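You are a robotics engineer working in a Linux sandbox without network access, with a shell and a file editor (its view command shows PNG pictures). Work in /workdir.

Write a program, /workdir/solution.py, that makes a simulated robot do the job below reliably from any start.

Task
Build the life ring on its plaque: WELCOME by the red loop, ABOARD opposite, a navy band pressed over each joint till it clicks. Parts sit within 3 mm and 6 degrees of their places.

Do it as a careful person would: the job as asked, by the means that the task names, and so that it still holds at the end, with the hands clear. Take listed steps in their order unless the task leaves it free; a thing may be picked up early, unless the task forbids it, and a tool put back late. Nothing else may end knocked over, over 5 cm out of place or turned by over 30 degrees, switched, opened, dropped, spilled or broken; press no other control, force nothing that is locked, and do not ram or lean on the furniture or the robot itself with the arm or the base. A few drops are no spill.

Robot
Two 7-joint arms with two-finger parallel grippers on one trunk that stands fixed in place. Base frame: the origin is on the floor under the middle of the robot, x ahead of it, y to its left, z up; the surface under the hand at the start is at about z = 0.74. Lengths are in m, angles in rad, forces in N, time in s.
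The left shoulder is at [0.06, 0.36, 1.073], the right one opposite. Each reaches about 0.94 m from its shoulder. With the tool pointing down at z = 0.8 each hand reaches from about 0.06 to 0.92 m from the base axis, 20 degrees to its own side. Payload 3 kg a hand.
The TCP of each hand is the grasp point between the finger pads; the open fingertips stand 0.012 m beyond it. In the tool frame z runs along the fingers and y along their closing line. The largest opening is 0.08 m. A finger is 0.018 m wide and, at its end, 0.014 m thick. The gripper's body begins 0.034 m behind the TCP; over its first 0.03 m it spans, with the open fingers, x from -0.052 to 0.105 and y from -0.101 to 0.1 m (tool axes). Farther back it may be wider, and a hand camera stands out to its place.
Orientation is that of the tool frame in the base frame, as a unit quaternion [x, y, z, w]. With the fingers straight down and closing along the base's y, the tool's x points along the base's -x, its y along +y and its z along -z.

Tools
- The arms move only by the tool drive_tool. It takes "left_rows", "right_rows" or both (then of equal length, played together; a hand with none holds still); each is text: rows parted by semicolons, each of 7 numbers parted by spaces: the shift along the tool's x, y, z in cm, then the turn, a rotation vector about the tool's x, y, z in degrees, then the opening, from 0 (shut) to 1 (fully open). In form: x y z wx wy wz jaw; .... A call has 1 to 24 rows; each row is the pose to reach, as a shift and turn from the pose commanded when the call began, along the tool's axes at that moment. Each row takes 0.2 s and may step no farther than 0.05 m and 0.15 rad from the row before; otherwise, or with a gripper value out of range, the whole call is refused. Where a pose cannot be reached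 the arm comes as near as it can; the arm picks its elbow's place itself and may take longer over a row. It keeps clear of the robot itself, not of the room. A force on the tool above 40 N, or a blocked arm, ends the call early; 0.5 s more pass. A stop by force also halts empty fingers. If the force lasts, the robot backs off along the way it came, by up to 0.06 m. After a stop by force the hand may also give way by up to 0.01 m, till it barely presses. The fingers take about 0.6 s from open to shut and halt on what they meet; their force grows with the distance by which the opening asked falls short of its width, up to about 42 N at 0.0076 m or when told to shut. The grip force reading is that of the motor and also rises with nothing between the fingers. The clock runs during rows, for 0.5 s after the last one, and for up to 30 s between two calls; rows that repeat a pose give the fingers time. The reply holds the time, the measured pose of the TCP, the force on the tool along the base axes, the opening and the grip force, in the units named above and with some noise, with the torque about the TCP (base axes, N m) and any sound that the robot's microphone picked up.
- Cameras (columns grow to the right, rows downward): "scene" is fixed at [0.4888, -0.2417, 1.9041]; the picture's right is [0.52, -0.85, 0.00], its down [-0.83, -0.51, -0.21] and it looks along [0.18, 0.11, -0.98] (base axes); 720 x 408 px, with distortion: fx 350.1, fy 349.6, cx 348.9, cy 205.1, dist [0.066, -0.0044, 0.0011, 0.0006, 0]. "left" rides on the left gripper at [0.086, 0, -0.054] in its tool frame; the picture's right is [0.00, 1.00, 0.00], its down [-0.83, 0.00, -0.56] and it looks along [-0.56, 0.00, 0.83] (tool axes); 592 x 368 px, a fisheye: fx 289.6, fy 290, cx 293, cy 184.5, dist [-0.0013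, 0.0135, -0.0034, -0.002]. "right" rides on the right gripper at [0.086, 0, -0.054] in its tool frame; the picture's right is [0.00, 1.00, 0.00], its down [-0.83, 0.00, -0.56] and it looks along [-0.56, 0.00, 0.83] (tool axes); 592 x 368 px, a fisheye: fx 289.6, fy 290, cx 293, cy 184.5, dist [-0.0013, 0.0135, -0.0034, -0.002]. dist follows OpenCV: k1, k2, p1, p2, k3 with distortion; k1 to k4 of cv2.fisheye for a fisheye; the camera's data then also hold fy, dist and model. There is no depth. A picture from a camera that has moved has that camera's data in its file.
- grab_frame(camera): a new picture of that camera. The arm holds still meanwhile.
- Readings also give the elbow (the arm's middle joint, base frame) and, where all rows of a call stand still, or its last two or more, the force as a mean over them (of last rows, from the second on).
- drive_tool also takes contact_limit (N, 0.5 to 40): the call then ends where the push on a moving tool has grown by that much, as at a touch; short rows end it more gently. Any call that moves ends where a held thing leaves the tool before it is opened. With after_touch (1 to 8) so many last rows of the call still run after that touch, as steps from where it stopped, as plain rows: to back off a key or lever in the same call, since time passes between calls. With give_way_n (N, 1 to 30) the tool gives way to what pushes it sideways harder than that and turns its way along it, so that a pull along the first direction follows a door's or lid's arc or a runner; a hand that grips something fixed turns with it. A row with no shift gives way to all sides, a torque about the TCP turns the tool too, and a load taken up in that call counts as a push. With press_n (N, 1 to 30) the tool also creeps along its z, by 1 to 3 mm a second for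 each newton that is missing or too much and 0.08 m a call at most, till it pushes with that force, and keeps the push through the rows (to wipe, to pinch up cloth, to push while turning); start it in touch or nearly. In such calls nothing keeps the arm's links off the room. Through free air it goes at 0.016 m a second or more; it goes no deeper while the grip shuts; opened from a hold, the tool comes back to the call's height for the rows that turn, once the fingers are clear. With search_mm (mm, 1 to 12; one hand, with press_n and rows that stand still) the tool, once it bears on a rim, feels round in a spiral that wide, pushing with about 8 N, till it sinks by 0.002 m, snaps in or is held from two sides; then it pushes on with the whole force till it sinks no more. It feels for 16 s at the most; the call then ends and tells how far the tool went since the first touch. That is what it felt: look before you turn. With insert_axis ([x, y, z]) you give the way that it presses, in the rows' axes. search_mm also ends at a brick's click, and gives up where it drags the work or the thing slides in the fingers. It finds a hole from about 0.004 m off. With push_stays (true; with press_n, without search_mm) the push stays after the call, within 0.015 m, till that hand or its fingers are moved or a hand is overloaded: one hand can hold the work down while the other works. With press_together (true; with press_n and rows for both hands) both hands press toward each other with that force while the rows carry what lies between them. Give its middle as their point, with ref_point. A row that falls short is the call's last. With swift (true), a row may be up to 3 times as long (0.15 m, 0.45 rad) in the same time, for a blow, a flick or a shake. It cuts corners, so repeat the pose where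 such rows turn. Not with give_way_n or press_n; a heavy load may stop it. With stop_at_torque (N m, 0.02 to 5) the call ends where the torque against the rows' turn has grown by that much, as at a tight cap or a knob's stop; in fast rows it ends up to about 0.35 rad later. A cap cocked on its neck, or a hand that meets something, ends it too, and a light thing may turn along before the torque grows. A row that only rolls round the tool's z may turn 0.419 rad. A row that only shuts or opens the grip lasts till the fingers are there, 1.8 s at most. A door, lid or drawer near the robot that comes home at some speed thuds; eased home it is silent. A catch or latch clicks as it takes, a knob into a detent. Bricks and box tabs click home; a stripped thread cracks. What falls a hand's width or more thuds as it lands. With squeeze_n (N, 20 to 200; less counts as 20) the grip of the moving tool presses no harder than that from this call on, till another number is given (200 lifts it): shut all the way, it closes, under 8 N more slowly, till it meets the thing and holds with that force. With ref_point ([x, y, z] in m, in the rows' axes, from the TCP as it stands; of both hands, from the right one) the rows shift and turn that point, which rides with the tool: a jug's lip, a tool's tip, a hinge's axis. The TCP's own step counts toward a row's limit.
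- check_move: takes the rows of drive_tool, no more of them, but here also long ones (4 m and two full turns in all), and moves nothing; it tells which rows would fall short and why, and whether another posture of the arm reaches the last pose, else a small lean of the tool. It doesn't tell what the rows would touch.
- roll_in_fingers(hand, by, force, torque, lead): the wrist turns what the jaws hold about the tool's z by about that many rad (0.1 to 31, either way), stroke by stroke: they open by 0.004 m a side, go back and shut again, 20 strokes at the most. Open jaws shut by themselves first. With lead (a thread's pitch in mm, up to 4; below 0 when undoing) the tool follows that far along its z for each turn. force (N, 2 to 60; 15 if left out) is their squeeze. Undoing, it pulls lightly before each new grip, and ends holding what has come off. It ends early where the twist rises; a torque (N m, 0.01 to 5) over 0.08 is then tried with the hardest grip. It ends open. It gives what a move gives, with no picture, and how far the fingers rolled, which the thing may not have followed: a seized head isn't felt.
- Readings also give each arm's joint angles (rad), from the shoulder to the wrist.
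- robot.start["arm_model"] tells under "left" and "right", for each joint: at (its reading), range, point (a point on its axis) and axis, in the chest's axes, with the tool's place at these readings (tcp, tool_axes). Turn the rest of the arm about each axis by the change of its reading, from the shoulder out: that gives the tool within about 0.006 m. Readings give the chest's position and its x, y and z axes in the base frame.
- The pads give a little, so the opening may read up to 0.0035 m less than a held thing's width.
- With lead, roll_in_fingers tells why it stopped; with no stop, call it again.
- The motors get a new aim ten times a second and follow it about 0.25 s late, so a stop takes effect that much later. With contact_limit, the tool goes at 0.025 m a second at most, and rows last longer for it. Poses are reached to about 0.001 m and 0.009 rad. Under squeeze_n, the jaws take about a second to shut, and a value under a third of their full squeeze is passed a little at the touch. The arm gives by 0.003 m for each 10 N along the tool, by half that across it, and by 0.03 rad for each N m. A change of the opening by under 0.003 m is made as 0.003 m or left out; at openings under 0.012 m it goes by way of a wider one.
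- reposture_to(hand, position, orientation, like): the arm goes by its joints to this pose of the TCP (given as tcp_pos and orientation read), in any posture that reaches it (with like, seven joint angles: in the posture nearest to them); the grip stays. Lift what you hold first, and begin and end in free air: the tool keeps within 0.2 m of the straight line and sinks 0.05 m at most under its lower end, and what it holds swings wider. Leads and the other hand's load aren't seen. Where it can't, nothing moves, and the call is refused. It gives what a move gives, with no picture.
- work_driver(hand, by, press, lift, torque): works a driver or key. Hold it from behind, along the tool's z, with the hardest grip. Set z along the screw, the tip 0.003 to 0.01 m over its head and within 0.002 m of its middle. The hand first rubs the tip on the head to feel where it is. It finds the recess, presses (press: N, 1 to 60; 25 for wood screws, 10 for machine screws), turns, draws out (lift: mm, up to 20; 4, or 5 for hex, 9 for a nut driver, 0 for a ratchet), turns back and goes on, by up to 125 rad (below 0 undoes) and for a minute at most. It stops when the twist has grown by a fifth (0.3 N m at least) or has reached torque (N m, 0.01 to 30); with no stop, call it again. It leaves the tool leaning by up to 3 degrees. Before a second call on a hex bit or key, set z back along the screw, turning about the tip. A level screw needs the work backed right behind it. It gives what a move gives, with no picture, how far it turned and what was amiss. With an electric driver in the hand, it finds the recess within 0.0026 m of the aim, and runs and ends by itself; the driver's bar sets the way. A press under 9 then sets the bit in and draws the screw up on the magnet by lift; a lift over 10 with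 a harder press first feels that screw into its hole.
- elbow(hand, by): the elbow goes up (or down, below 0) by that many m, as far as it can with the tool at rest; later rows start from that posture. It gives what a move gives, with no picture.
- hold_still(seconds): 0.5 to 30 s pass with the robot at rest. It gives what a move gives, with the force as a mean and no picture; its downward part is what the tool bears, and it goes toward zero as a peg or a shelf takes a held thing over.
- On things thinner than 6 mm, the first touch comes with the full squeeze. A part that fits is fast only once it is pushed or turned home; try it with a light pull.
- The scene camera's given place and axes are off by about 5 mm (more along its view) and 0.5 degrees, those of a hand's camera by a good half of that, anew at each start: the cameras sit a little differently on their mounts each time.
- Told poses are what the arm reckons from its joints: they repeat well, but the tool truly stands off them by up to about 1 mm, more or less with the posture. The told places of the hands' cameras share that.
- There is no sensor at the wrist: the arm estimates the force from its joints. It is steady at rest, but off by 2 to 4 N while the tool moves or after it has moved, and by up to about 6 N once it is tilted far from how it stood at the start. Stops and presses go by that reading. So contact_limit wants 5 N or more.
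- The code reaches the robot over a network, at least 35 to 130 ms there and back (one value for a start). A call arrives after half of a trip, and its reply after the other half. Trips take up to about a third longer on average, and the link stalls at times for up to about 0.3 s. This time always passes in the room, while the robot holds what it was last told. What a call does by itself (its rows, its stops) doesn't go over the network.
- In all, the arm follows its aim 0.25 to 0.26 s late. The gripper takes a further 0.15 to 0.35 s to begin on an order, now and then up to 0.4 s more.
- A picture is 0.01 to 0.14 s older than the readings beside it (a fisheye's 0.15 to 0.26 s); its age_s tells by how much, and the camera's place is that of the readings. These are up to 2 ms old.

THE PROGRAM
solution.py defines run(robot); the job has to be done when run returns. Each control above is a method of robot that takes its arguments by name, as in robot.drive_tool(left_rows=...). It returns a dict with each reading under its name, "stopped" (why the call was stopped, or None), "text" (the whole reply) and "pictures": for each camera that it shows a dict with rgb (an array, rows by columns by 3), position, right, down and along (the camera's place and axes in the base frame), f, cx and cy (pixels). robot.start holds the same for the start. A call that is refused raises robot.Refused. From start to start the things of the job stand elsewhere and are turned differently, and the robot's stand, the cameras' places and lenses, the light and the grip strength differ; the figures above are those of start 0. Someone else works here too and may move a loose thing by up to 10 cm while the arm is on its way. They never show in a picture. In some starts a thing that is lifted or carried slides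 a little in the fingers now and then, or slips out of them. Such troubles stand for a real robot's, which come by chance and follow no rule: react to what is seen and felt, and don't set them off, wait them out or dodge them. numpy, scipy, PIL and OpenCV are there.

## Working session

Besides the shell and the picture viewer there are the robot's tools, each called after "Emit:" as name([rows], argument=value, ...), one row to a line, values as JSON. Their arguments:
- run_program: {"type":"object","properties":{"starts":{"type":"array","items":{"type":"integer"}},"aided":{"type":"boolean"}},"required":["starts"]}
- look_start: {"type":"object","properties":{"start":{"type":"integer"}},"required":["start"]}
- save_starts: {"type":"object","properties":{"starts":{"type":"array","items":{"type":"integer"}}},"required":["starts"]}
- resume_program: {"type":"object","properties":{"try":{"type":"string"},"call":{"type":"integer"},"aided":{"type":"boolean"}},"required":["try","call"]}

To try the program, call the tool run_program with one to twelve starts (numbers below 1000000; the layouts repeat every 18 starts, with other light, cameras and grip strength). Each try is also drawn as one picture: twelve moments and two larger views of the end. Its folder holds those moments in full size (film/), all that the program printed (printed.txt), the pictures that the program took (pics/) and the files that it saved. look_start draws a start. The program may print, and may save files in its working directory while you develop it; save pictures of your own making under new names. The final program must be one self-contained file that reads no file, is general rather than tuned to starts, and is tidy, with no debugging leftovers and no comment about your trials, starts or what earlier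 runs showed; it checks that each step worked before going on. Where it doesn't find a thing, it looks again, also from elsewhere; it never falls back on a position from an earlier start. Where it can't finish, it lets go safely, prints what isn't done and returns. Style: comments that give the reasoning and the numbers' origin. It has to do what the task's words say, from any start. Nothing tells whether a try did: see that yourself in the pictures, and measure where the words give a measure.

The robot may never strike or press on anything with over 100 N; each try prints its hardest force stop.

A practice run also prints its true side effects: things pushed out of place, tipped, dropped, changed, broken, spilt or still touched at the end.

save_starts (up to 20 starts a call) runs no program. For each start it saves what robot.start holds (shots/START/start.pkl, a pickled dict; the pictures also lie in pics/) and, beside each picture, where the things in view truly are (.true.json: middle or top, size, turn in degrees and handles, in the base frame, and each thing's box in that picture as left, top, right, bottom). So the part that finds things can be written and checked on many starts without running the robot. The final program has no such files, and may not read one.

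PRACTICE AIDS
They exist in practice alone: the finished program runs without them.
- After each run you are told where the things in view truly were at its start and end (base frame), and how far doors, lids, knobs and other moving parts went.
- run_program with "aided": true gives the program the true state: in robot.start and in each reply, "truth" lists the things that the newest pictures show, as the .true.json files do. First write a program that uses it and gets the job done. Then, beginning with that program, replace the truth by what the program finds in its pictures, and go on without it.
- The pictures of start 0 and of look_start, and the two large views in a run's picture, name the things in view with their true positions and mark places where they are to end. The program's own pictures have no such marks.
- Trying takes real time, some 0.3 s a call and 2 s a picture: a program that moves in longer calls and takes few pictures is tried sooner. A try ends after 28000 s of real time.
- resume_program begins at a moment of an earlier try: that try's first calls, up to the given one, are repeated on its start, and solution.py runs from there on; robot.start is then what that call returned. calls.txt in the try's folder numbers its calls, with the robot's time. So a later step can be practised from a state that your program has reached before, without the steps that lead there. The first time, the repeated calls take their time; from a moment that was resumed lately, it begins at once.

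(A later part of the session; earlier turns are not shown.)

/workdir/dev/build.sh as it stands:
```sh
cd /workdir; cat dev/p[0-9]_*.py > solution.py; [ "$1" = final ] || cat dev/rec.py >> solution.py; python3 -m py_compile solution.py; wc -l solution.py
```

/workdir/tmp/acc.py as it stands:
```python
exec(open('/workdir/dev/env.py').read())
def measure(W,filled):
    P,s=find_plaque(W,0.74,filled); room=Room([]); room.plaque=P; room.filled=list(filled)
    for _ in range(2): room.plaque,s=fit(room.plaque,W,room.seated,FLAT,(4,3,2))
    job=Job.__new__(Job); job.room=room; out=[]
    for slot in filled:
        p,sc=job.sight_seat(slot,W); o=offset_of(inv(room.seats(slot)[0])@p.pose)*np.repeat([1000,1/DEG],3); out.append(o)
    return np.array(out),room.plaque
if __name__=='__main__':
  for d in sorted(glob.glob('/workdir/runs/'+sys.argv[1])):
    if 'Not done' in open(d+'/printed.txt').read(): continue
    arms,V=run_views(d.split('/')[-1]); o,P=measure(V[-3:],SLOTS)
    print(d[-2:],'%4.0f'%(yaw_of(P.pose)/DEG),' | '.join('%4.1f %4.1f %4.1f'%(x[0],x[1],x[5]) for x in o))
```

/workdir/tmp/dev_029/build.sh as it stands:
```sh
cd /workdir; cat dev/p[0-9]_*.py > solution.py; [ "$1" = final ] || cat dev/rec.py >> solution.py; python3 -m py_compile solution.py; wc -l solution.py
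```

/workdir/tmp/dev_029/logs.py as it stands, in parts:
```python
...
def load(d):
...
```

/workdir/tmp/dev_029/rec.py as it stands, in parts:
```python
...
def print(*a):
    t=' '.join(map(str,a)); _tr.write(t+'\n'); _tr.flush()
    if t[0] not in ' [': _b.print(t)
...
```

```bash
cd /workdir; sh dev/build.sh final; cp tmp/solution_042.py solution.py; ls runs/043_start146; grep -v "^ *fit\|reposture\|hold_still\|grab" runs/043_start146/trace.txt | cut -c1-200 | head -120; cat dev/rec.py
```

```text
1968 solution.py
calls.txt
film
film.png
log.pkl
pics
printed.txt
solution.py
trace.txt
[38 981s] calibrate -> left n4 mount [-0.9, -0.3, -2.6, 0.2, -1.8, -0.6] plaque [590.4, 56.2, 754.5] [0.0, 0.0, 1.2]
[51 1002s] calibrate -> right n4 mount [0.8, 0.3, -5.0, -0.5, -2.0, -0.6] plaque [590.1, 56.6, 754.2] [0.0, 0.0, 1.2]
    seat band n4 0.12 2.7mm 1.6deg
    refit band 0.75 d=[-0.0, -0.2, -0.5, 1.6, 0.3, 0.4] [841.2, -149.8, 743.6] [1.6, 11.4, 21.8]
[57 1041s] survey -> ba[841.2, -149.8, 743.6] [1.6, 11.4, 21.8]
[57 1041s] take_hold right band cost 12.8
    refit band 0.92 d=[-3.9, -0.9, 5.4, -0.3, 32.2, -0.4] [838.2, -153.0, 748.6] [-30.0, 11.1, 21.5]
Looking again: the band lies where no hand can take it.
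    seat band n4 0.36 10.4mm 1.6deg
    refit band 0.71 d=[-0.7, 1.1, -0.0, 2.9, -1.3, 3.5] [841.6, -149.9, 743.3] [2.3, 10.9, 21.5]
[92 1147s] survey -> ba[841.6, -149.9, 743.3] [2.3, 10.9, 21.5]
[92 1147s] take_hold right band cost 12.1
    refit band 0.98 d=[-4.5, 2.1, 9.3, 1.2, 36.3, -0.6] [836.9, -151.3, 752.6] [-33.3, 11.9, 20.6]
Looking again: the band lies where no hand can take it.
    seat band n4 0.41 10.1mm 1.7deg
    refit band 0.74 d=[-0.8, 6.4, 0.5, 10.4, -1.0, 14.5] [841.7, -149.6, 742.9] [2.4, 10.9, 21.6]
[127 1253s] survey -> ba[841.7, -149.6, 742.9] [2.4, 10.9, 21.6]
[127 1253s] take_hold right band cost 19.3
    refit band 0.82 d=[-2.2, -0.4, 5.0, -0.1, 7.3, -0.2] [840.0, -151.7, 747.6] [-4.8, 10.8, 21.5]
[131 1270s] nudge right band cost 0.0   
    refit band 0.90 d=[-2.2, -0.3, 0.6, 0.6, 9.7, 0.6] [838.2, -152.9, 748.3] [-14.2, 11.5, 22.0]
  [137 1304s drive_tool]  {'right hand out of reach, approached as far as the arm can': 'row 2 (row 2: the arm is stretched; short by 0.004 m and 0.0 rad)'}
Looking again: the band had to be moved clear.
    seat band n4 0.21 4.6mm 1.0deg
    refit band 0.68 d=[-0.1, -0.7, -1.0, 0.4, -0.2, 1.7] [845.8, -149.5, 743.1] [1.8, 7.2, 22.6]
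[172 1382s] survey -> ba[845.8, -149.5, 743.1] [1.8, 7.2, 22.6]
Looking again: the band lies where no hand can take it.
[196 1442s] survey -> ba[846.2, -149.6, 743.0] [1.1, 6.3, 19.4]
Looking again: the band lies where no hand can take it.
[220 1501s] survey -> ba[847.3, -150.4, 742.7] [-0.0, 5.0, 17.7]
[220 1501s] take_hold right band cost 19.9
    refit band 0.79 d=[-4.8, 0.2, 7.7, 4.1, 3.2, 5.1] [842.9, -152.3, 750.3] [-2.6, 9.2, 22.8]
[223 1530s] take_hold right band cost 12.2
    refit band 0.82 d=[-2.6, -0.1, 1.5, 0.0, 20.1, 0.1] [840.7, -153.7, 751.9] [-22.4, 9.3, 22.9]
[227 1537s] nudge right band cost 0.0   
    refit band 0.78 d=[3.8, -0.3, -2.9, 0.0, 6.5, 1.3] [842.8, -152.4, 747.7] [-28.6, 9.9, 24.1]
Looking again: the band had to be moved clear.
    seat band n4 0.21 4.2mm 0.8deg
    refit band 0.74 d=[0.5, -0.1, -0.8, 0.9, -2.1, 0.1] [828.5, -141.0, 741.1] [4.4, 1.5, 20.3]
[267 1652s] survey -> ba[828.5, -141.0, 741.1] [4.4, 1.5, 20.3]
Looking again: the band lies where no hand can take it.
    seat band n4 0.23 5.4mm 0.4deg
    refit band 0.75 d=[-0.0, -0.8, -0.8, -0.6, -1.8, -1.1] [828.5, -141.0, 741.0] [4.4, 1.3, 20.2]
[297 1749s] survey -> ba[828.5, -141.0, 741.0] [4.4, 1.3, 20.2]
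Looking again: the band lies where no hand can take it.
    seat band n4 0.38 9.8mm 2.0deg
    refit band 0.73 d=[1.5, 2.9, -1.9, 6.0, -2.3, 6.7] [828.3, -141.3, 741.4] [3.8, 1.1, 20.4]
[327 1845s] survey -> ba[828.3, -141.3, 741.4] [3.8, 1.1, 20.4]
Looking again: the band lies where no hand can take it.
    seat band n4 0.21 3.9mm 0.7deg
    refit band 0.74 d=[1.3, -0.6, -1.8, 0.1, -2.6, -0.5] [828.6, -140.9, 741.1] [4.3, 1.4, 20.4]
[357 1942s] survey -> ba[828.6, -140.9, 741.1] [4.3, 1.4, 20.4]
Looking again: the band lies where no hand can take it.
    seat band n4 0.43 10.3mm 1.9deg
    refit band 0.74 d=[1.0, 1.7, -1.4, 4.8, -1.9, 4.3] [828.1, -141.1, 741.5] [4.0, 1.7, 20.4]
[387 2038s] survey -> ba[828.1, -141.1, 741.5] [4.0, 1.7, 20.4]
Looking again: the band lies where no hand can take it.
    seat band n4 0.19 5.5mm 0.6deg
    refit band 0.74 d=[0.1, -0.1, -1.4, 2.0, -1.8, 0.3] [828.2, -141.1, 741.3] [4.2, 1.6, 20.3]
[417 2135s] survey -> ba[828.2, -141.1, 741.3] [4.2, 1.6, 20.3]
Looking again: the band lies where no hand can take it.
    seat band n4 0.37 10.5mm 1.8deg
    refit band 0.74 d=[1.0, -0.1, -1.4, 1.2, -2.0, -0.1] [828.6, -140.8, 741.2] [4.3, 1.7, 20.3]
[447 2232s] survey -> ba[828.6, -140.8, 741.2] [4.3, 1.7, 20.3]
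Looking again: the band lies where no hand can take it.
    seat band n4 0.36 10.1mm 1.7deg
    refit band 0.77 d=[0.5, -0.5, -1.7, 0.1, -1.1, -0.3] [828.1, -140.9, 741.2] [4.0, 1.6, 20.3]
[477 2330s] survey -> ba[828.1, -140.9, 741.2] [4.0, 1.6, 20.3]
Looking again: the band lies where no hand can take it.
    seat band n4 0.26 7.8mm 1.2deg
    refit band 0.75 d=[-0.1, 2.8, -0.9, 6.4, -0.1, 5.7] [827.9, -141.3, 741.9] [3.6, 1.3, 20.2]
[507 2421s] survey -> ba[827.9, -141.3, 741.9] [3.6, 1.3, 20.2]
Looking again: the band lies where no hand can take it.
Not done: band at 225 degrees (the band lies where no hand can take it).


# ---- dev recorder ----
import pickle as _pickle, builtins as _b
_tr=open('trace.txt','w')
def print(*a):
    t=' '.join(map(str,a)); _tr.write(t+'\n'); _tr.flush()
    if t[0] not in ' [': _b.print(t)
class _Rec:
    def __init__(s, robot):
        s._r=robot; s.start=robot.start; s.Refused=robot.Refused; s._f=open('log.pkl','wb'); s._put('start',{},robot.start); s.truth=robot.start.get('truth'); s.clock=0; s.n=0
    def _put(s,name,kw,rep):
        if isinstance(rep,dict):
            rep=dict(rep); rep['pictures']={c:{**p,'rgb':cv2.imencode('.png',p['rgb'])[1]} for c,p in rep.get('pictures',{}).items()}
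        _pickle.dump((name,kw,rep),s._f); s._f.flush()
    def __getattr__(s,name):
        def f(**kw):
            s.n+=1
            try: rep=getattr(s._r,name)(**kw)
            except s.Refused as e: s._put(name,kw,str(e)); print('  [refused]',name,e); raise
            s._put(name,kw,rep); s.clock=rep.get('clock',s.clock)
            if rep.get('pictures'): s.truth=rep.get('truth')
            ex={k:str(v)[:90] for k,v in rep.items() if k not in s.start and not any(w in k for w in ('allow','mean','so far','stopped','taken'))}
            if ex or rep['stopped']: print('  [%d %.0fs %s]'%(s.n,s.clock,name),(rep['stopped'] or '').replace('the force on the tool changed by as much as was asked','TOUCH').split('; the commanded')[0][:140],ex or '')
            return rep
        return f
_run=run
def run(robot):
    _run(_Rec(robot))
def _trace():
    import time
    P=lambda T:'%s %s'%(np.round(T[:3,3]*1000,1).tolist(),np.round(np.r_[np.arcsin(T[2,:2]),yaw_of(T)]/DEG,1).tolist())
    global refit
    rf=refit
    def refit(things,views,others,doubts):
        thing,doubt=things[0],doubts[0]
        t,s=rf(things,views,others,doubts); d=offset_of(inv(thing.pose)@t.pose)*np.repeat([1000,1/DEG],3)
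        print('    refit %s%s %.2f d=%s'%(thing.name[:7],'(held)' if doubt is HELD else '',s,np.round(d,1).tolist()), P(t.pose) if doubt is LOOSE else ''); return t,s
    global fit
    ft=fit
    def fit(thing,views,others=(),doubt=LOOSE,*a,**k):
        t,s=ft(thing,views,others,doubt,*a,**k)
        if doubt is SEATED: g=gap(t.pose,thing.pose); print('    seat %s n%d %.2f %.1fmm %.1fdeg'%(thing.name[:7],len(views),s,g[0]/MM,g[1]/DEG))
        return t,s
    def wrapm(name,after=None):
        f=getattr(Job,name)
        def g(self,*a,**k):
            r=self.arms[0].robot
            if not after: print('[%d %.0fs] %s'%(r.n,r.clock,name),*[getattr(x,'side',None) or getattr(x,'name',None) or ((P(x) if name=='slide_plaque' else '') if isinstance(x,np.ndarray) else 'cost %.1f'%x.cost if isinstance(x,Grasp) else '') for x in a],*[x.degrees for x in a if isinstance(x,Slot)])
            out=f(self,*a,**k)
            if after: print('[%d %.0fs] %s ->'%(r.n,r.clock,name),after(self,out,*a))
            return out
        setattr(Job,name,g)
    bd=Job.build
    def build(self):
        try: return bd(self)
        except Setback: raise
        except Exception:
            import traceback; print('CRASH',traceback.format_exc()[-700:]); raise
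    Job.build=build
    for n in ('take_hold','set_down','slide_plaque','fit_part','fit_in_place','turn_over','nudge','true_up'): wrapm(n)
    wrapm('calibrate',lambda s,o,a:'%s n%d mount %s plaque %s'%(a.side,len(o),np.round(offset_of(a.mount)*1000,1).tolist(),P(s.room.plaque.pose)))
    wrapm('survey',lambda s,o:'; '.join(t.name[:2]+P(t.pose) for t in s.room.loose))
_trace()
```

View /workdir/runs/043_start146/film.png

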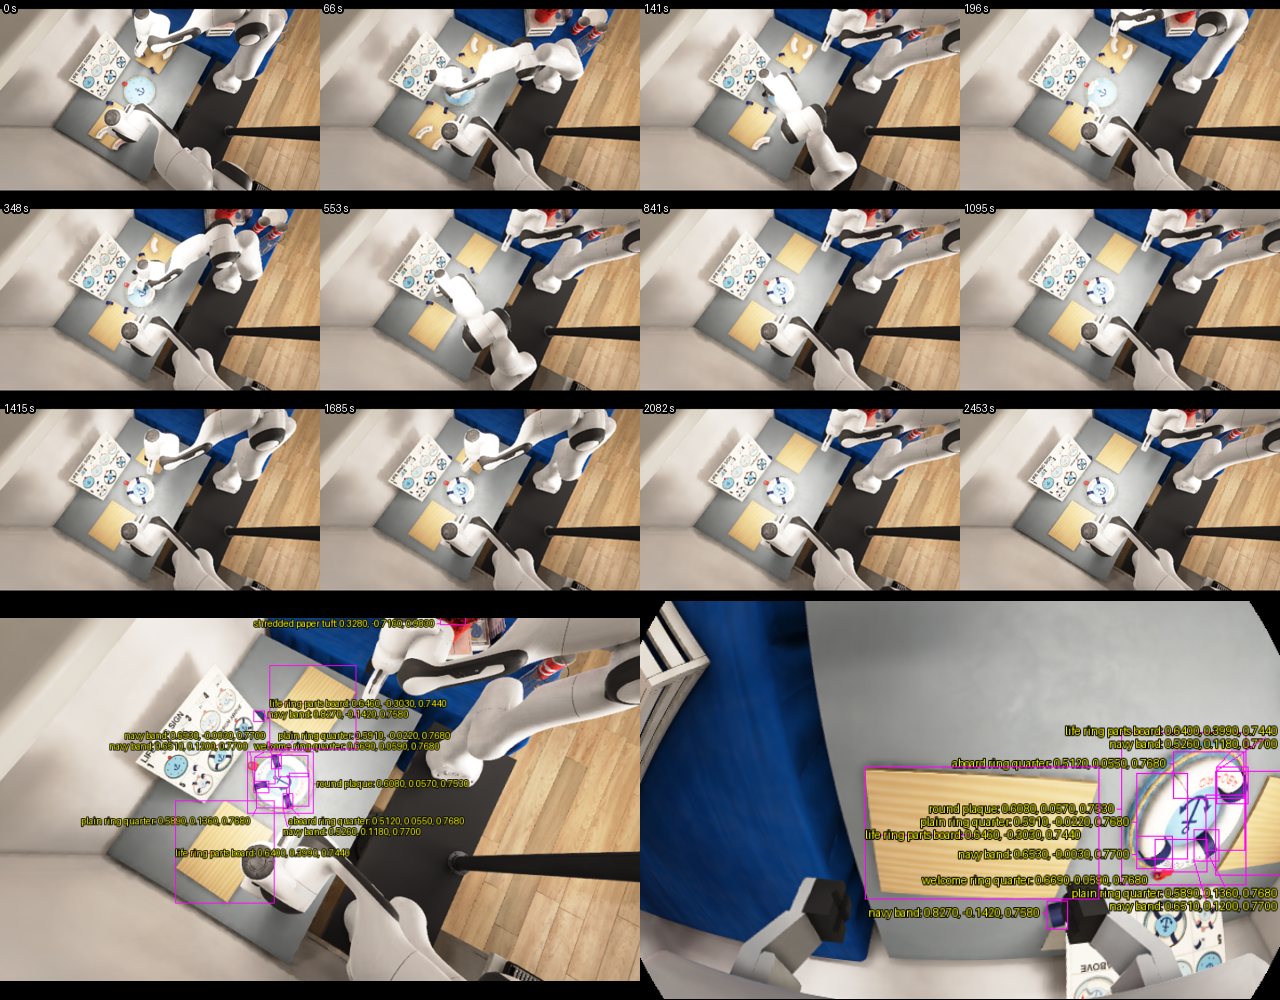

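```bash
cd /workdir; ls runs/043_start146/pics | grep png | tr '\n' ' ' | cut -c1-2500; cat tmp/pm.py; cat tmp/acc2.py | head -40
```

```text
1000_right.png 1003_right.png 1006_right.png 1010_right.png 1013_left.png 1016_left.png 1019_left.png 1022_left.png 1025_right.png 1028_right.png 1031_right.png 1034_right.png 1037_right.png 1040_right.png 1043_left.png 1046_left.png 1049_left.png 1053_left.png 1056_right.png 1059_right.png 1062_right.png 1065_right.png 1068_right.png 1071_right.png 1074_left.png 1077_left.png 1080_left.png 1083_left.png 1087_right.png 1090_right.png 1093_right.png 1096_right.png 1099_right.png 1102_right.png 1105_left.png 1108_left.png 1111_left.png 1114_left.png 1117_right.png 1120_right.png 601_left.png 604_left.png 608_left.png 611_left.png 614_right.png 617_right.png 620_right.png 623_right.png 626_left.png 629_left.png 632_left.png 635_left.png 640_right.png 643_right.png 646_right.png 649_right.png 652_right.png 656_right.png 660_right.png 664_right.png 667_right.png 670_right.png 674_right.png 677_left.png 680_left.png 683_left.png 686_left.png 689_right.png 692_right.png 697_right.png 701_right.png 704_right.png 707_right.png 710_right.png 713_left.png 716_left.png 719_left.png 722_left.png 726_right.png 729_right.png 733_right.png 737_right.png 748_right.png 751_right.png 754_right.png 757_right.png 760_left.png 763_left.png 766_left.png 769_left.png 772_right.png 775_right.png 779_right.png 782_right.png 785_right.png 788_right.png 791_left.png 794_left.png 797_left.png 800_left.png 803_left.png 806_left.png 809_left.png 812_left.png 816_right.png 819_right.png 822_right.png 825_right.png 828_right.png 832_right.png 837_right.png 846_right.png 849_right.png 852_right.png 855_right.png 858_left.png 861_left.png 864_left.png 867_left.png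 870_right.png 873_right.png 877_right.png 880_right.png 883_right.png 886_right.png 889_left.png 892_left.png 895_left.png 898_left.png 901_right.png 904_right.png 908_right.png 911_right.png 914_right.png 917_right.png 920_left.png 923_left.png 926_left.png 929_left.png 932_right.png 935_right.png 939_right.png 942_right.png 945_right.png 948_right.png 951_left.png 954_left.png 957_left.png 960_left.png 963_right.png 966_right.png 969_right.png 973_right.png 976_right.png 979_right.png 982_left.png 985_left.png 988_left.png 991_left.png 994_right.png 997_right.png 
import cv2,numpy as np,glob,sys
# pm.py run:n run:n ...  -> tmp/a.png
ims=[cv2.imread(glob.glob('/workdir/runs/%s/pics/%03d_*.png'%(a.split(':')[0],int(a.split(':')[1])))[0])[::-1,::-1] for a in sys.argv[1:]]
if len(ims)%2: ims.append(ims[0]*0)
cv2.imwrite('/workdir/tmp/a.png',np.vstack([np.hstack(ims[i:i+2]) for i in range(0,len(ims),2)]))
__name__='x'; exec(open('/workdir/tmp/acc.py').read())
class A:
    def __init__(s,side): s.side=side; s.camera=None; s.mount=np.eye(4); s.calibrated=False; s.width=0.08
CAM=frame((0.086,0,-0.054),Rotation.from_matrix(np.c_[[0,1,0],[-.83,0,-.56],[-.56,0,.83]]).as_rotvec())
def pic_views(d):
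    arms={s:A(s) for s in('left','right')}; V=[]
    for f in sorted(glob.glob(d+'/pics/*.json'),key=lambda f:int(f.split('/')[-1].split('_')[0])):
        n,s=f.split('/')[-1][:-5].split('_')
        if n=='000': continue
        p=json.load(open(f)); p['rgb']=cv2.imread(f[:-4]+'png')[...,::-1]; a=arms[s]
        a.pose=frame(p['position'],Rotation.from_matrix(np.c_[p['right'],p['down'],p['along']]).as_rotvec())@inv(CAM)
        v=View(a,p); v.n=int(n); v.rgb=p['rgb']; V.append(v)
    P,_=find_plaque(V[:8],0.74)
    for a in arms.values():
        fit(P,[v for v in V[8:16] if v.arm is a],(),FLAT,(14,12,9,6,4,3,2),True); a.calibrated=True
    return V
if len(sys.argv)>1:
  for d in sorted(glob.glob('/workdir/runs/'+sys.argv[1])):
    V=pic_views(d); o,P=measure(V[-3:],SLOTS)
    print(d.split('start')[-1],'mm',np.round(norm(o[:,:3],axis=1),1),'deg',np.round(norm(o[:,3:],axis=1),1)); del V
```

```bash
cd /workdir; python3 tmp/pm.py 043_start146:652 043_start146:656 043_start146:660 043_start146:697 043_start146:733 043_start146:837 043_start146:870 043_start146:873
```

```text
(no output)
```

View /workdir/tmp/a.png

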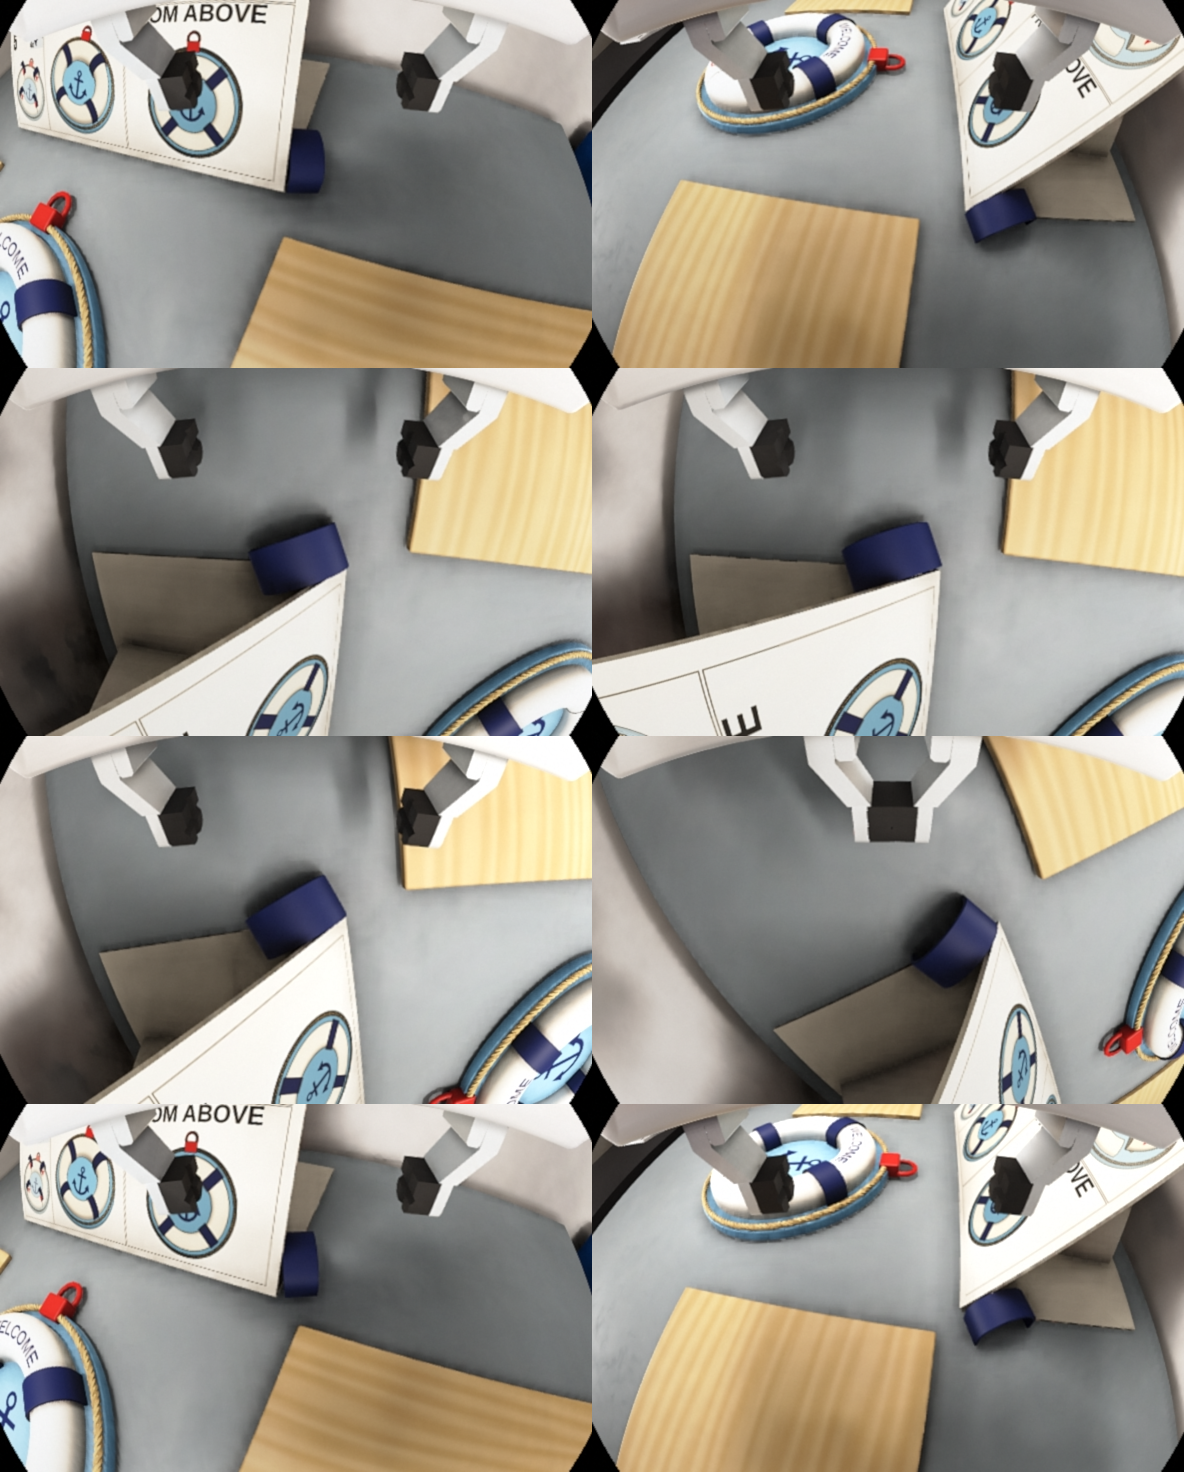

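```bash
cd /workdir; cat dev/p3_vision.py; grep -h -A12 '"leaflet"' shots/0/pics/000_scene.true.json 2>/dev/null | head -30; python3 - <<'E'
import json,glob
for f in sorted(glob.glob('/workdir/shots/*/pics/*scene*.true.json'))[:6]:
    d=json.load(open(f)); d=d if isinstance(d,list) else d.get('things',d)
    print([t for t in d if 'leaflet' in str(t)])
E
```

```text
# --------------------------------------------------------------------------------------
# Measuring: a shape's outline is fitted to the edges in the hand cameras' pictures
# --------------------------------------------------------------------------------------

class View:
    """One picture of a hand camera, with the hand's state when it was taken."""

    def __init__(self, arm, picture):
        self.arm, self.tool, self.opening = arm, arm.pose, arm.width
        if arm.camera is None:
            axes = Rotation.from_matrix(np.c_[picture["right"], picture["down"], picture["along"]])
            arm.camera = inv(self.tool) @ frame(picture["position"], axes.as_rotvec())
        self.focal = np.array([picture["f"], picture.get("fy", picture["f"])])
        self.centre = np.array([picture["cx"], picture["cy"]])
        self.lens = np.r_[np.asarray(picture["dist"])[3::-1], 1]
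        # Table, walls and hand are all nearly grey, so they give the colour cast.
        image = np.asarray(picture["rgb"], np.float32)
        samples = image[::4, ::4].reshape(-1, 3)
        greyness = samples.min(axis=1) / (samples.max(axis=1) + 10) * (samples.max(axis=1) < 250)
        grey = samples[greyness >= min(0.62, np.percentile(greyness, 90))].mean(axis=0) + 1
        gains = grey.mean() / grey
        self.image = np.minimum(image * gains, 255 * gains.min())      # glare stays white

    @property
    def pose(self):
        return self.tool @ self.arm.camera @ self.arm.mount

    def pixels(self, points):
        """Fisheye projection of points in the camera's frame."""
        radius = np.maximum(norm(points[..., :2], axis=-1), 1e-9)
        angle = np.minimum(np.arctan2(radius, points[..., 2]), 1.5)
        scale = angle * np.polyval(self.lens, angle ** 2) / radius
        return (points[..., :2] * scale[..., None] * self.focal + self.centre).astype(np.float32)

    def project(self, points):
        return self.pixels(apply(inv(self.pose), points))

    def silhouette(self, hulls, pose):
        mask = np.zeros(self.image.shape[:2], np.uint8)
        hulls = apply(inv(self.pose) @ pose, hulls)
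        in_front = hulls[hulls[..., 2].max(axis=1) > 0]
        for hull in np.round(self.pixels(in_front) * 16).astype(np.int32):
            cv2.fillConvexPoly(mask, cv2.convexHull(hull), 1, shift=4)
        return mask

    def hand(self):
        """Pixels that show the hand itself, or the lens's dark rim from 1.09 rad off its axis."""
        boxes = hand_boxes(self.opening)
        # The body is drawn in slices, because the fisheye bends its long edges.
        cuts = np.linspace(*boxes[4, 1], 9)
        pieces = [*boxes[:4]] + [((-0.03, 0.03), span, (-0.09, boxes[4, 2, 1]))
                                 for span in zip(cuts, cuts[1:])]
        mask = self.silhouette(np.array([corners(box) for box in pieces]), self.tool)
        if not self.arm.calibrated:
            mask = grown(mask, 12)      # a mount that is 4 mm off, seen from 0.1 m
        rows, columns = np.indices(mask.shape)
        mask[np.hypot(columns - self.centre[0], rows - self.centre[1]) > 1.09 * self.focal[0]] = 1
        mask[[0, -1]] = mask[:, [0, -1]] = 1
        return grown(mask, 3)

    def hidden(self, things):
        masks = [grown(self.silhouette(thing.shape.hulls, thing.pose), 3) for thing in things]
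        return np.max([self.hand, *masks], axis=0)


def grown(mask, radius):
    return cv2.dilate(mask, cv2.getStructuringElement(cv2.MORPH_ELLIPSE, (2 * radius + 1,) * 2))


def sample(image, pixels, method=cv2.INTER_LINEAR):
    values = cv2.remap(image, pixels.reshape(len(pixels), -1, 2), None, method,
                       borderMode=cv2.BORDER_REPLICATE)
    return values.reshape(pixels.shape[:-1] + image.shape[2:])


def marked(mask, pixels):
    return sample(mask, pixels, cv2.INTER_NEAREST) > 0


def behind(points, eye, quarter):
    """Which points a quarter hides from an eye; rays are followed for its width and more."""
    points, eye = apply(inv(quarter.pose), points), apply(inv(quarter.pose), eye)
    inside = in_quarter(points + unit(eye - points) * np.arange(0, 0.08, 3 * MM)[:, None, None])
    return inside.any(axis=0) & ~inside[0]


def match_outline(view, thing, hidden, reach, quarters=()):
    """Looks for an edge within reach (pixels) of each visible piece of the outline.

    Returns the pieces' middles in the thing's frame, the normals of the planes through
    the camera and the edges found, the pieces' weights and which of them found an edge."""
    shape, pixel = thing.shape, 1 / view.focal[0]
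    to_camera = inv(view.pose) @ thing.pose
    middles = apply(to_camera, shape.edges[:, 0])
    runs, first, second = np.moveaxis(shape.edges[:, 1:] @ to_camera[:3, :3].T, 1, 0)
    facing = [np.sum(face * middles, axis=1) < 0 for face in (first, second)]
    crease = facing[0] & facing[1] & (np.sum(first * second, axis=1) < 0.3) & (not shape.contrast)
    rays = unit(middles)
    normals = np.cross(runs, rays)
    # Pieces shorter than 4 pixels share their evidence with their neighbours.
    weights = np.minimum(norm(normals, axis=1) / norm(middles, axis=1) / pixel / 4, 1)
    normals = unit(normals) * np.sign(np.sum(normals * (first + second), axis=1))[:, None]
    outside = view.pixels(rays + 2.5 * pixel * normals)
    itself = view.silhouette(shape.hulls, thing.pose)
    on_outline = (facing[0] != facing[1]) & ~marked(itself, outside)
    keep = (on_outline | crease) & ~marked(hidden, outside)
    for quarter in quarters:
        keep[keep] = ~behind(apply(view.pose, middles[keep]), view.pose[:3, 3], quarter)
    rays, normals, weights = rays[keep], normals[keep], weights[keep]
    if not len(rays):
        return rays, normals, weights, weights > 0

    steps = np.arange(-reach - 2, reach + 2.1, 0.5)
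    across = rays[:, None] + normals[:, None] * steps[:, None] * pixel
    along = np.cross(rays, normals)[:, None] * pixel
    profiles = np.mean([sample(view.image, view.pixels(across + k * along), cv2.INTER_CUBIC)
                        for k in (-1, 0, 1)], axis=0)
    slopes = 2 * gaussian_filter1d(profiles, 1.4, axis=1, order=1)
    if shape.contrast:
        strength = slopes @ shape.contrast
    else:
        # A white part is shaded toward its foot, so a change of hue says more than one of
        # light; and it is mostly, but not always, the lighter side of its outline.
        light = slopes.mean(axis=2, keepdims=True)
        strength = norm(0.45 * light + 1.3 * (slopes - light), axis=2)
        strength *= np.where((slopes.min(axis=2) < 0) | crease[keep, None], 1, 0.6)
    before, here, after = strength[:, :-2], strength[:, 1:-1], strength[:, 2:]
    merit = np.sqrt(np.clip(here, 0, 25)) * (here > before) * (here >= after)
    best = np.argmax(merit * np.exp(-0.5 * (steps[1:-1] / reach) ** 2), axis=1)
    before, here, after = (part[np.arange(len(best)), best] for part in (before, here, after))
    bend = np.minimum(before - 2 * here + after, -1e-6)
    offsets = steps[best + 1] + 0.25 * (before - after) / bend      # a parabola's peak
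    grain = np.clip(profiles.mean(axis=(1, 2)) / 25, 1.2, 3.5)      # in levels; less in the dark
    found = (here > grain) & (abs(offsets) <= reach)
    planes = normals - rays * (offsets * found)[:, None] * pixel
    return shape.edges[keep, 0], planes, weights, found


def misses(view, pose, middles, planes):
    """How far each piece lies from its edge (pixels), and the slopes of that by a small
    shift and turn of the thing (first six) and of the camera's mount (last six)."""
    to_camera = inv(view.pose) @ pose
    points, local = apply(to_camera, middles), planes @ to_camera[:3, :3]
    scale = view.focal[0] / norm(points, axis=1)
    slopes = np.c_[local, np.cross(middles, local), -planes, -np.cross(points, planes)]
    return np.sum(points * planes, axis=1) * scale, slopes * scale[:, None]


# How far a guess is trusted: three shifts (m) and three turns (rad).
LOOSE = (0.01, 0.01, 0.006, 0.15, 0.15, 0.2)
FLAT = (0.01, 0.01, 0.003, 0.002, 0.002, 0.1)
ON_GROUND = (0.01, 0.01, 0.0005, 0.002, 0.002, 0.1)
HELD = (0.003, 0.005, 0.005, 0.1, 0.004, 0.05)      # the pads leave a part no room to roll
SEATED = (0.003, 0.003, 0.003, 0.03, 0.03, 0.03)
MOUNT = (0.003,) * 3 + (0.006,) * 3      # the cameras' stated error on their mounts
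PIXEL_DOUBT = 1.0       # well over the grain, since errors along an outline go together

# Shares of an outline that lie on edges. True fits give 0.7 to 1; from afar, false ones up to 0.7,
# and the right thing the wrong way up nearly as much as a true one.
FAINT, FOUND, SURE, EXACT = 0.4, 0.6, 0.8, 0.9


def fit(thing, views, others=(), doubt=LOOSE, reaches=(12, 8, 5, 3, 2), calibrate=False):
    """Returns the thing where its outline fits best, and the share of that outline which
    lies on an edge. Edges are sought within ever shorter reaches (pixels), and stray ones
    are weighted down. With calibrate, the camera's mount is corrected along with it."""
    # Where other things show, an outline is hidden or too faint; but a band stands out
    # against a quarter wherever it is in front.
    quarters = [other for other in others if thing.shape is BAND and other.shape is QUARTER
                and norm(other.place - thing.place) < 0.14]
    masks = [view.hidden([other for other in others if other not in quarters]) for view in views]
    arm, pose = views[0].arm, thing.pose
    size = 12 if calibrate else 6
    stiffness = (PIXEL_DOUBT / np.r_[doubt, MOUNT][:size]) ** 2
    for reach in reaches:
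        matches = [match_outline(view, thing.at(pose), mask, reach, quarters)
                   for view, mask in zip(views, masks)]
        for scale in np.geomspace(reach / 2, max(reach / 5, 0.5), 4):
            prior = np.r_[offset_of(inv(thing.pose) @ pose), offset_of(arm.mount)][:size]
            matrix, vector = np.diag(stiffness), stiffness * prior
            for view, (middles, planes, weights, found) in zip(views, matches):
                miss, slopes = misses(view, pose, middles, planes)
                weighted = slopes[:, :size].T * (weights * found / (1 + (miss / scale) ** 2))
                matrix, vector = matrix + weighted @ slopes[:, :size], vector + weighted @ miss
            step = -np.linalg.solve(matrix, vector)
            pose = pose @ frame(step[:3], step[3:6])
            if calibrate:
                arm.mount = arm.mount @ frame(step[6:9], step[9:])
    agreeing = visible = 0
    for view, (middles, planes, weights, found) in zip(views, matches):
        agreeing += np.sum(weights * found * (abs(misses(view, pose, middles, planes)[0]) < 1.2))
        visible += np.sum(weights)
    # A scrap of outline proves nothing: under 60 pixels of it count as unmatched.
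    return thing.at(pose), agreeing / max(visible, 15)


def best_of(fits):
    return max(fits, key=lambda result: result[1])


def refit(guesses, views, others, doubts):
    """Fits a thing whose pose was known: first near the first guess, with the first doubt.
    While edges stay unmatched it searches wider, and takes only what fits clearly better."""
    searches = (6, 4, 3, 2), (14, 10, 7, 4, 3, 2), (32, 24, 18, 12, 8, 5, 3, 2)
    best = None, -1
    for doubt, reaches, guess in itertools.product(doubts, searches, guesses):
        found = fit(guess, views, others, doubt, reaches)
        best = found if found[1] > best[1] + 0.03 else best
        if best[1] > EXACT:
            break
    return best


[]
[]
[]
[{'name': 'leaflet', 'centre': [0.973, 0.141, 0.873], 'size': [0.42, 0.193, 0.265], 'yaw': -98.0, 'tilt': 0, 'foot_top_z': [0.74, 1.005], 'box': [326, 102, 500, 254]}]
[]
[]
```

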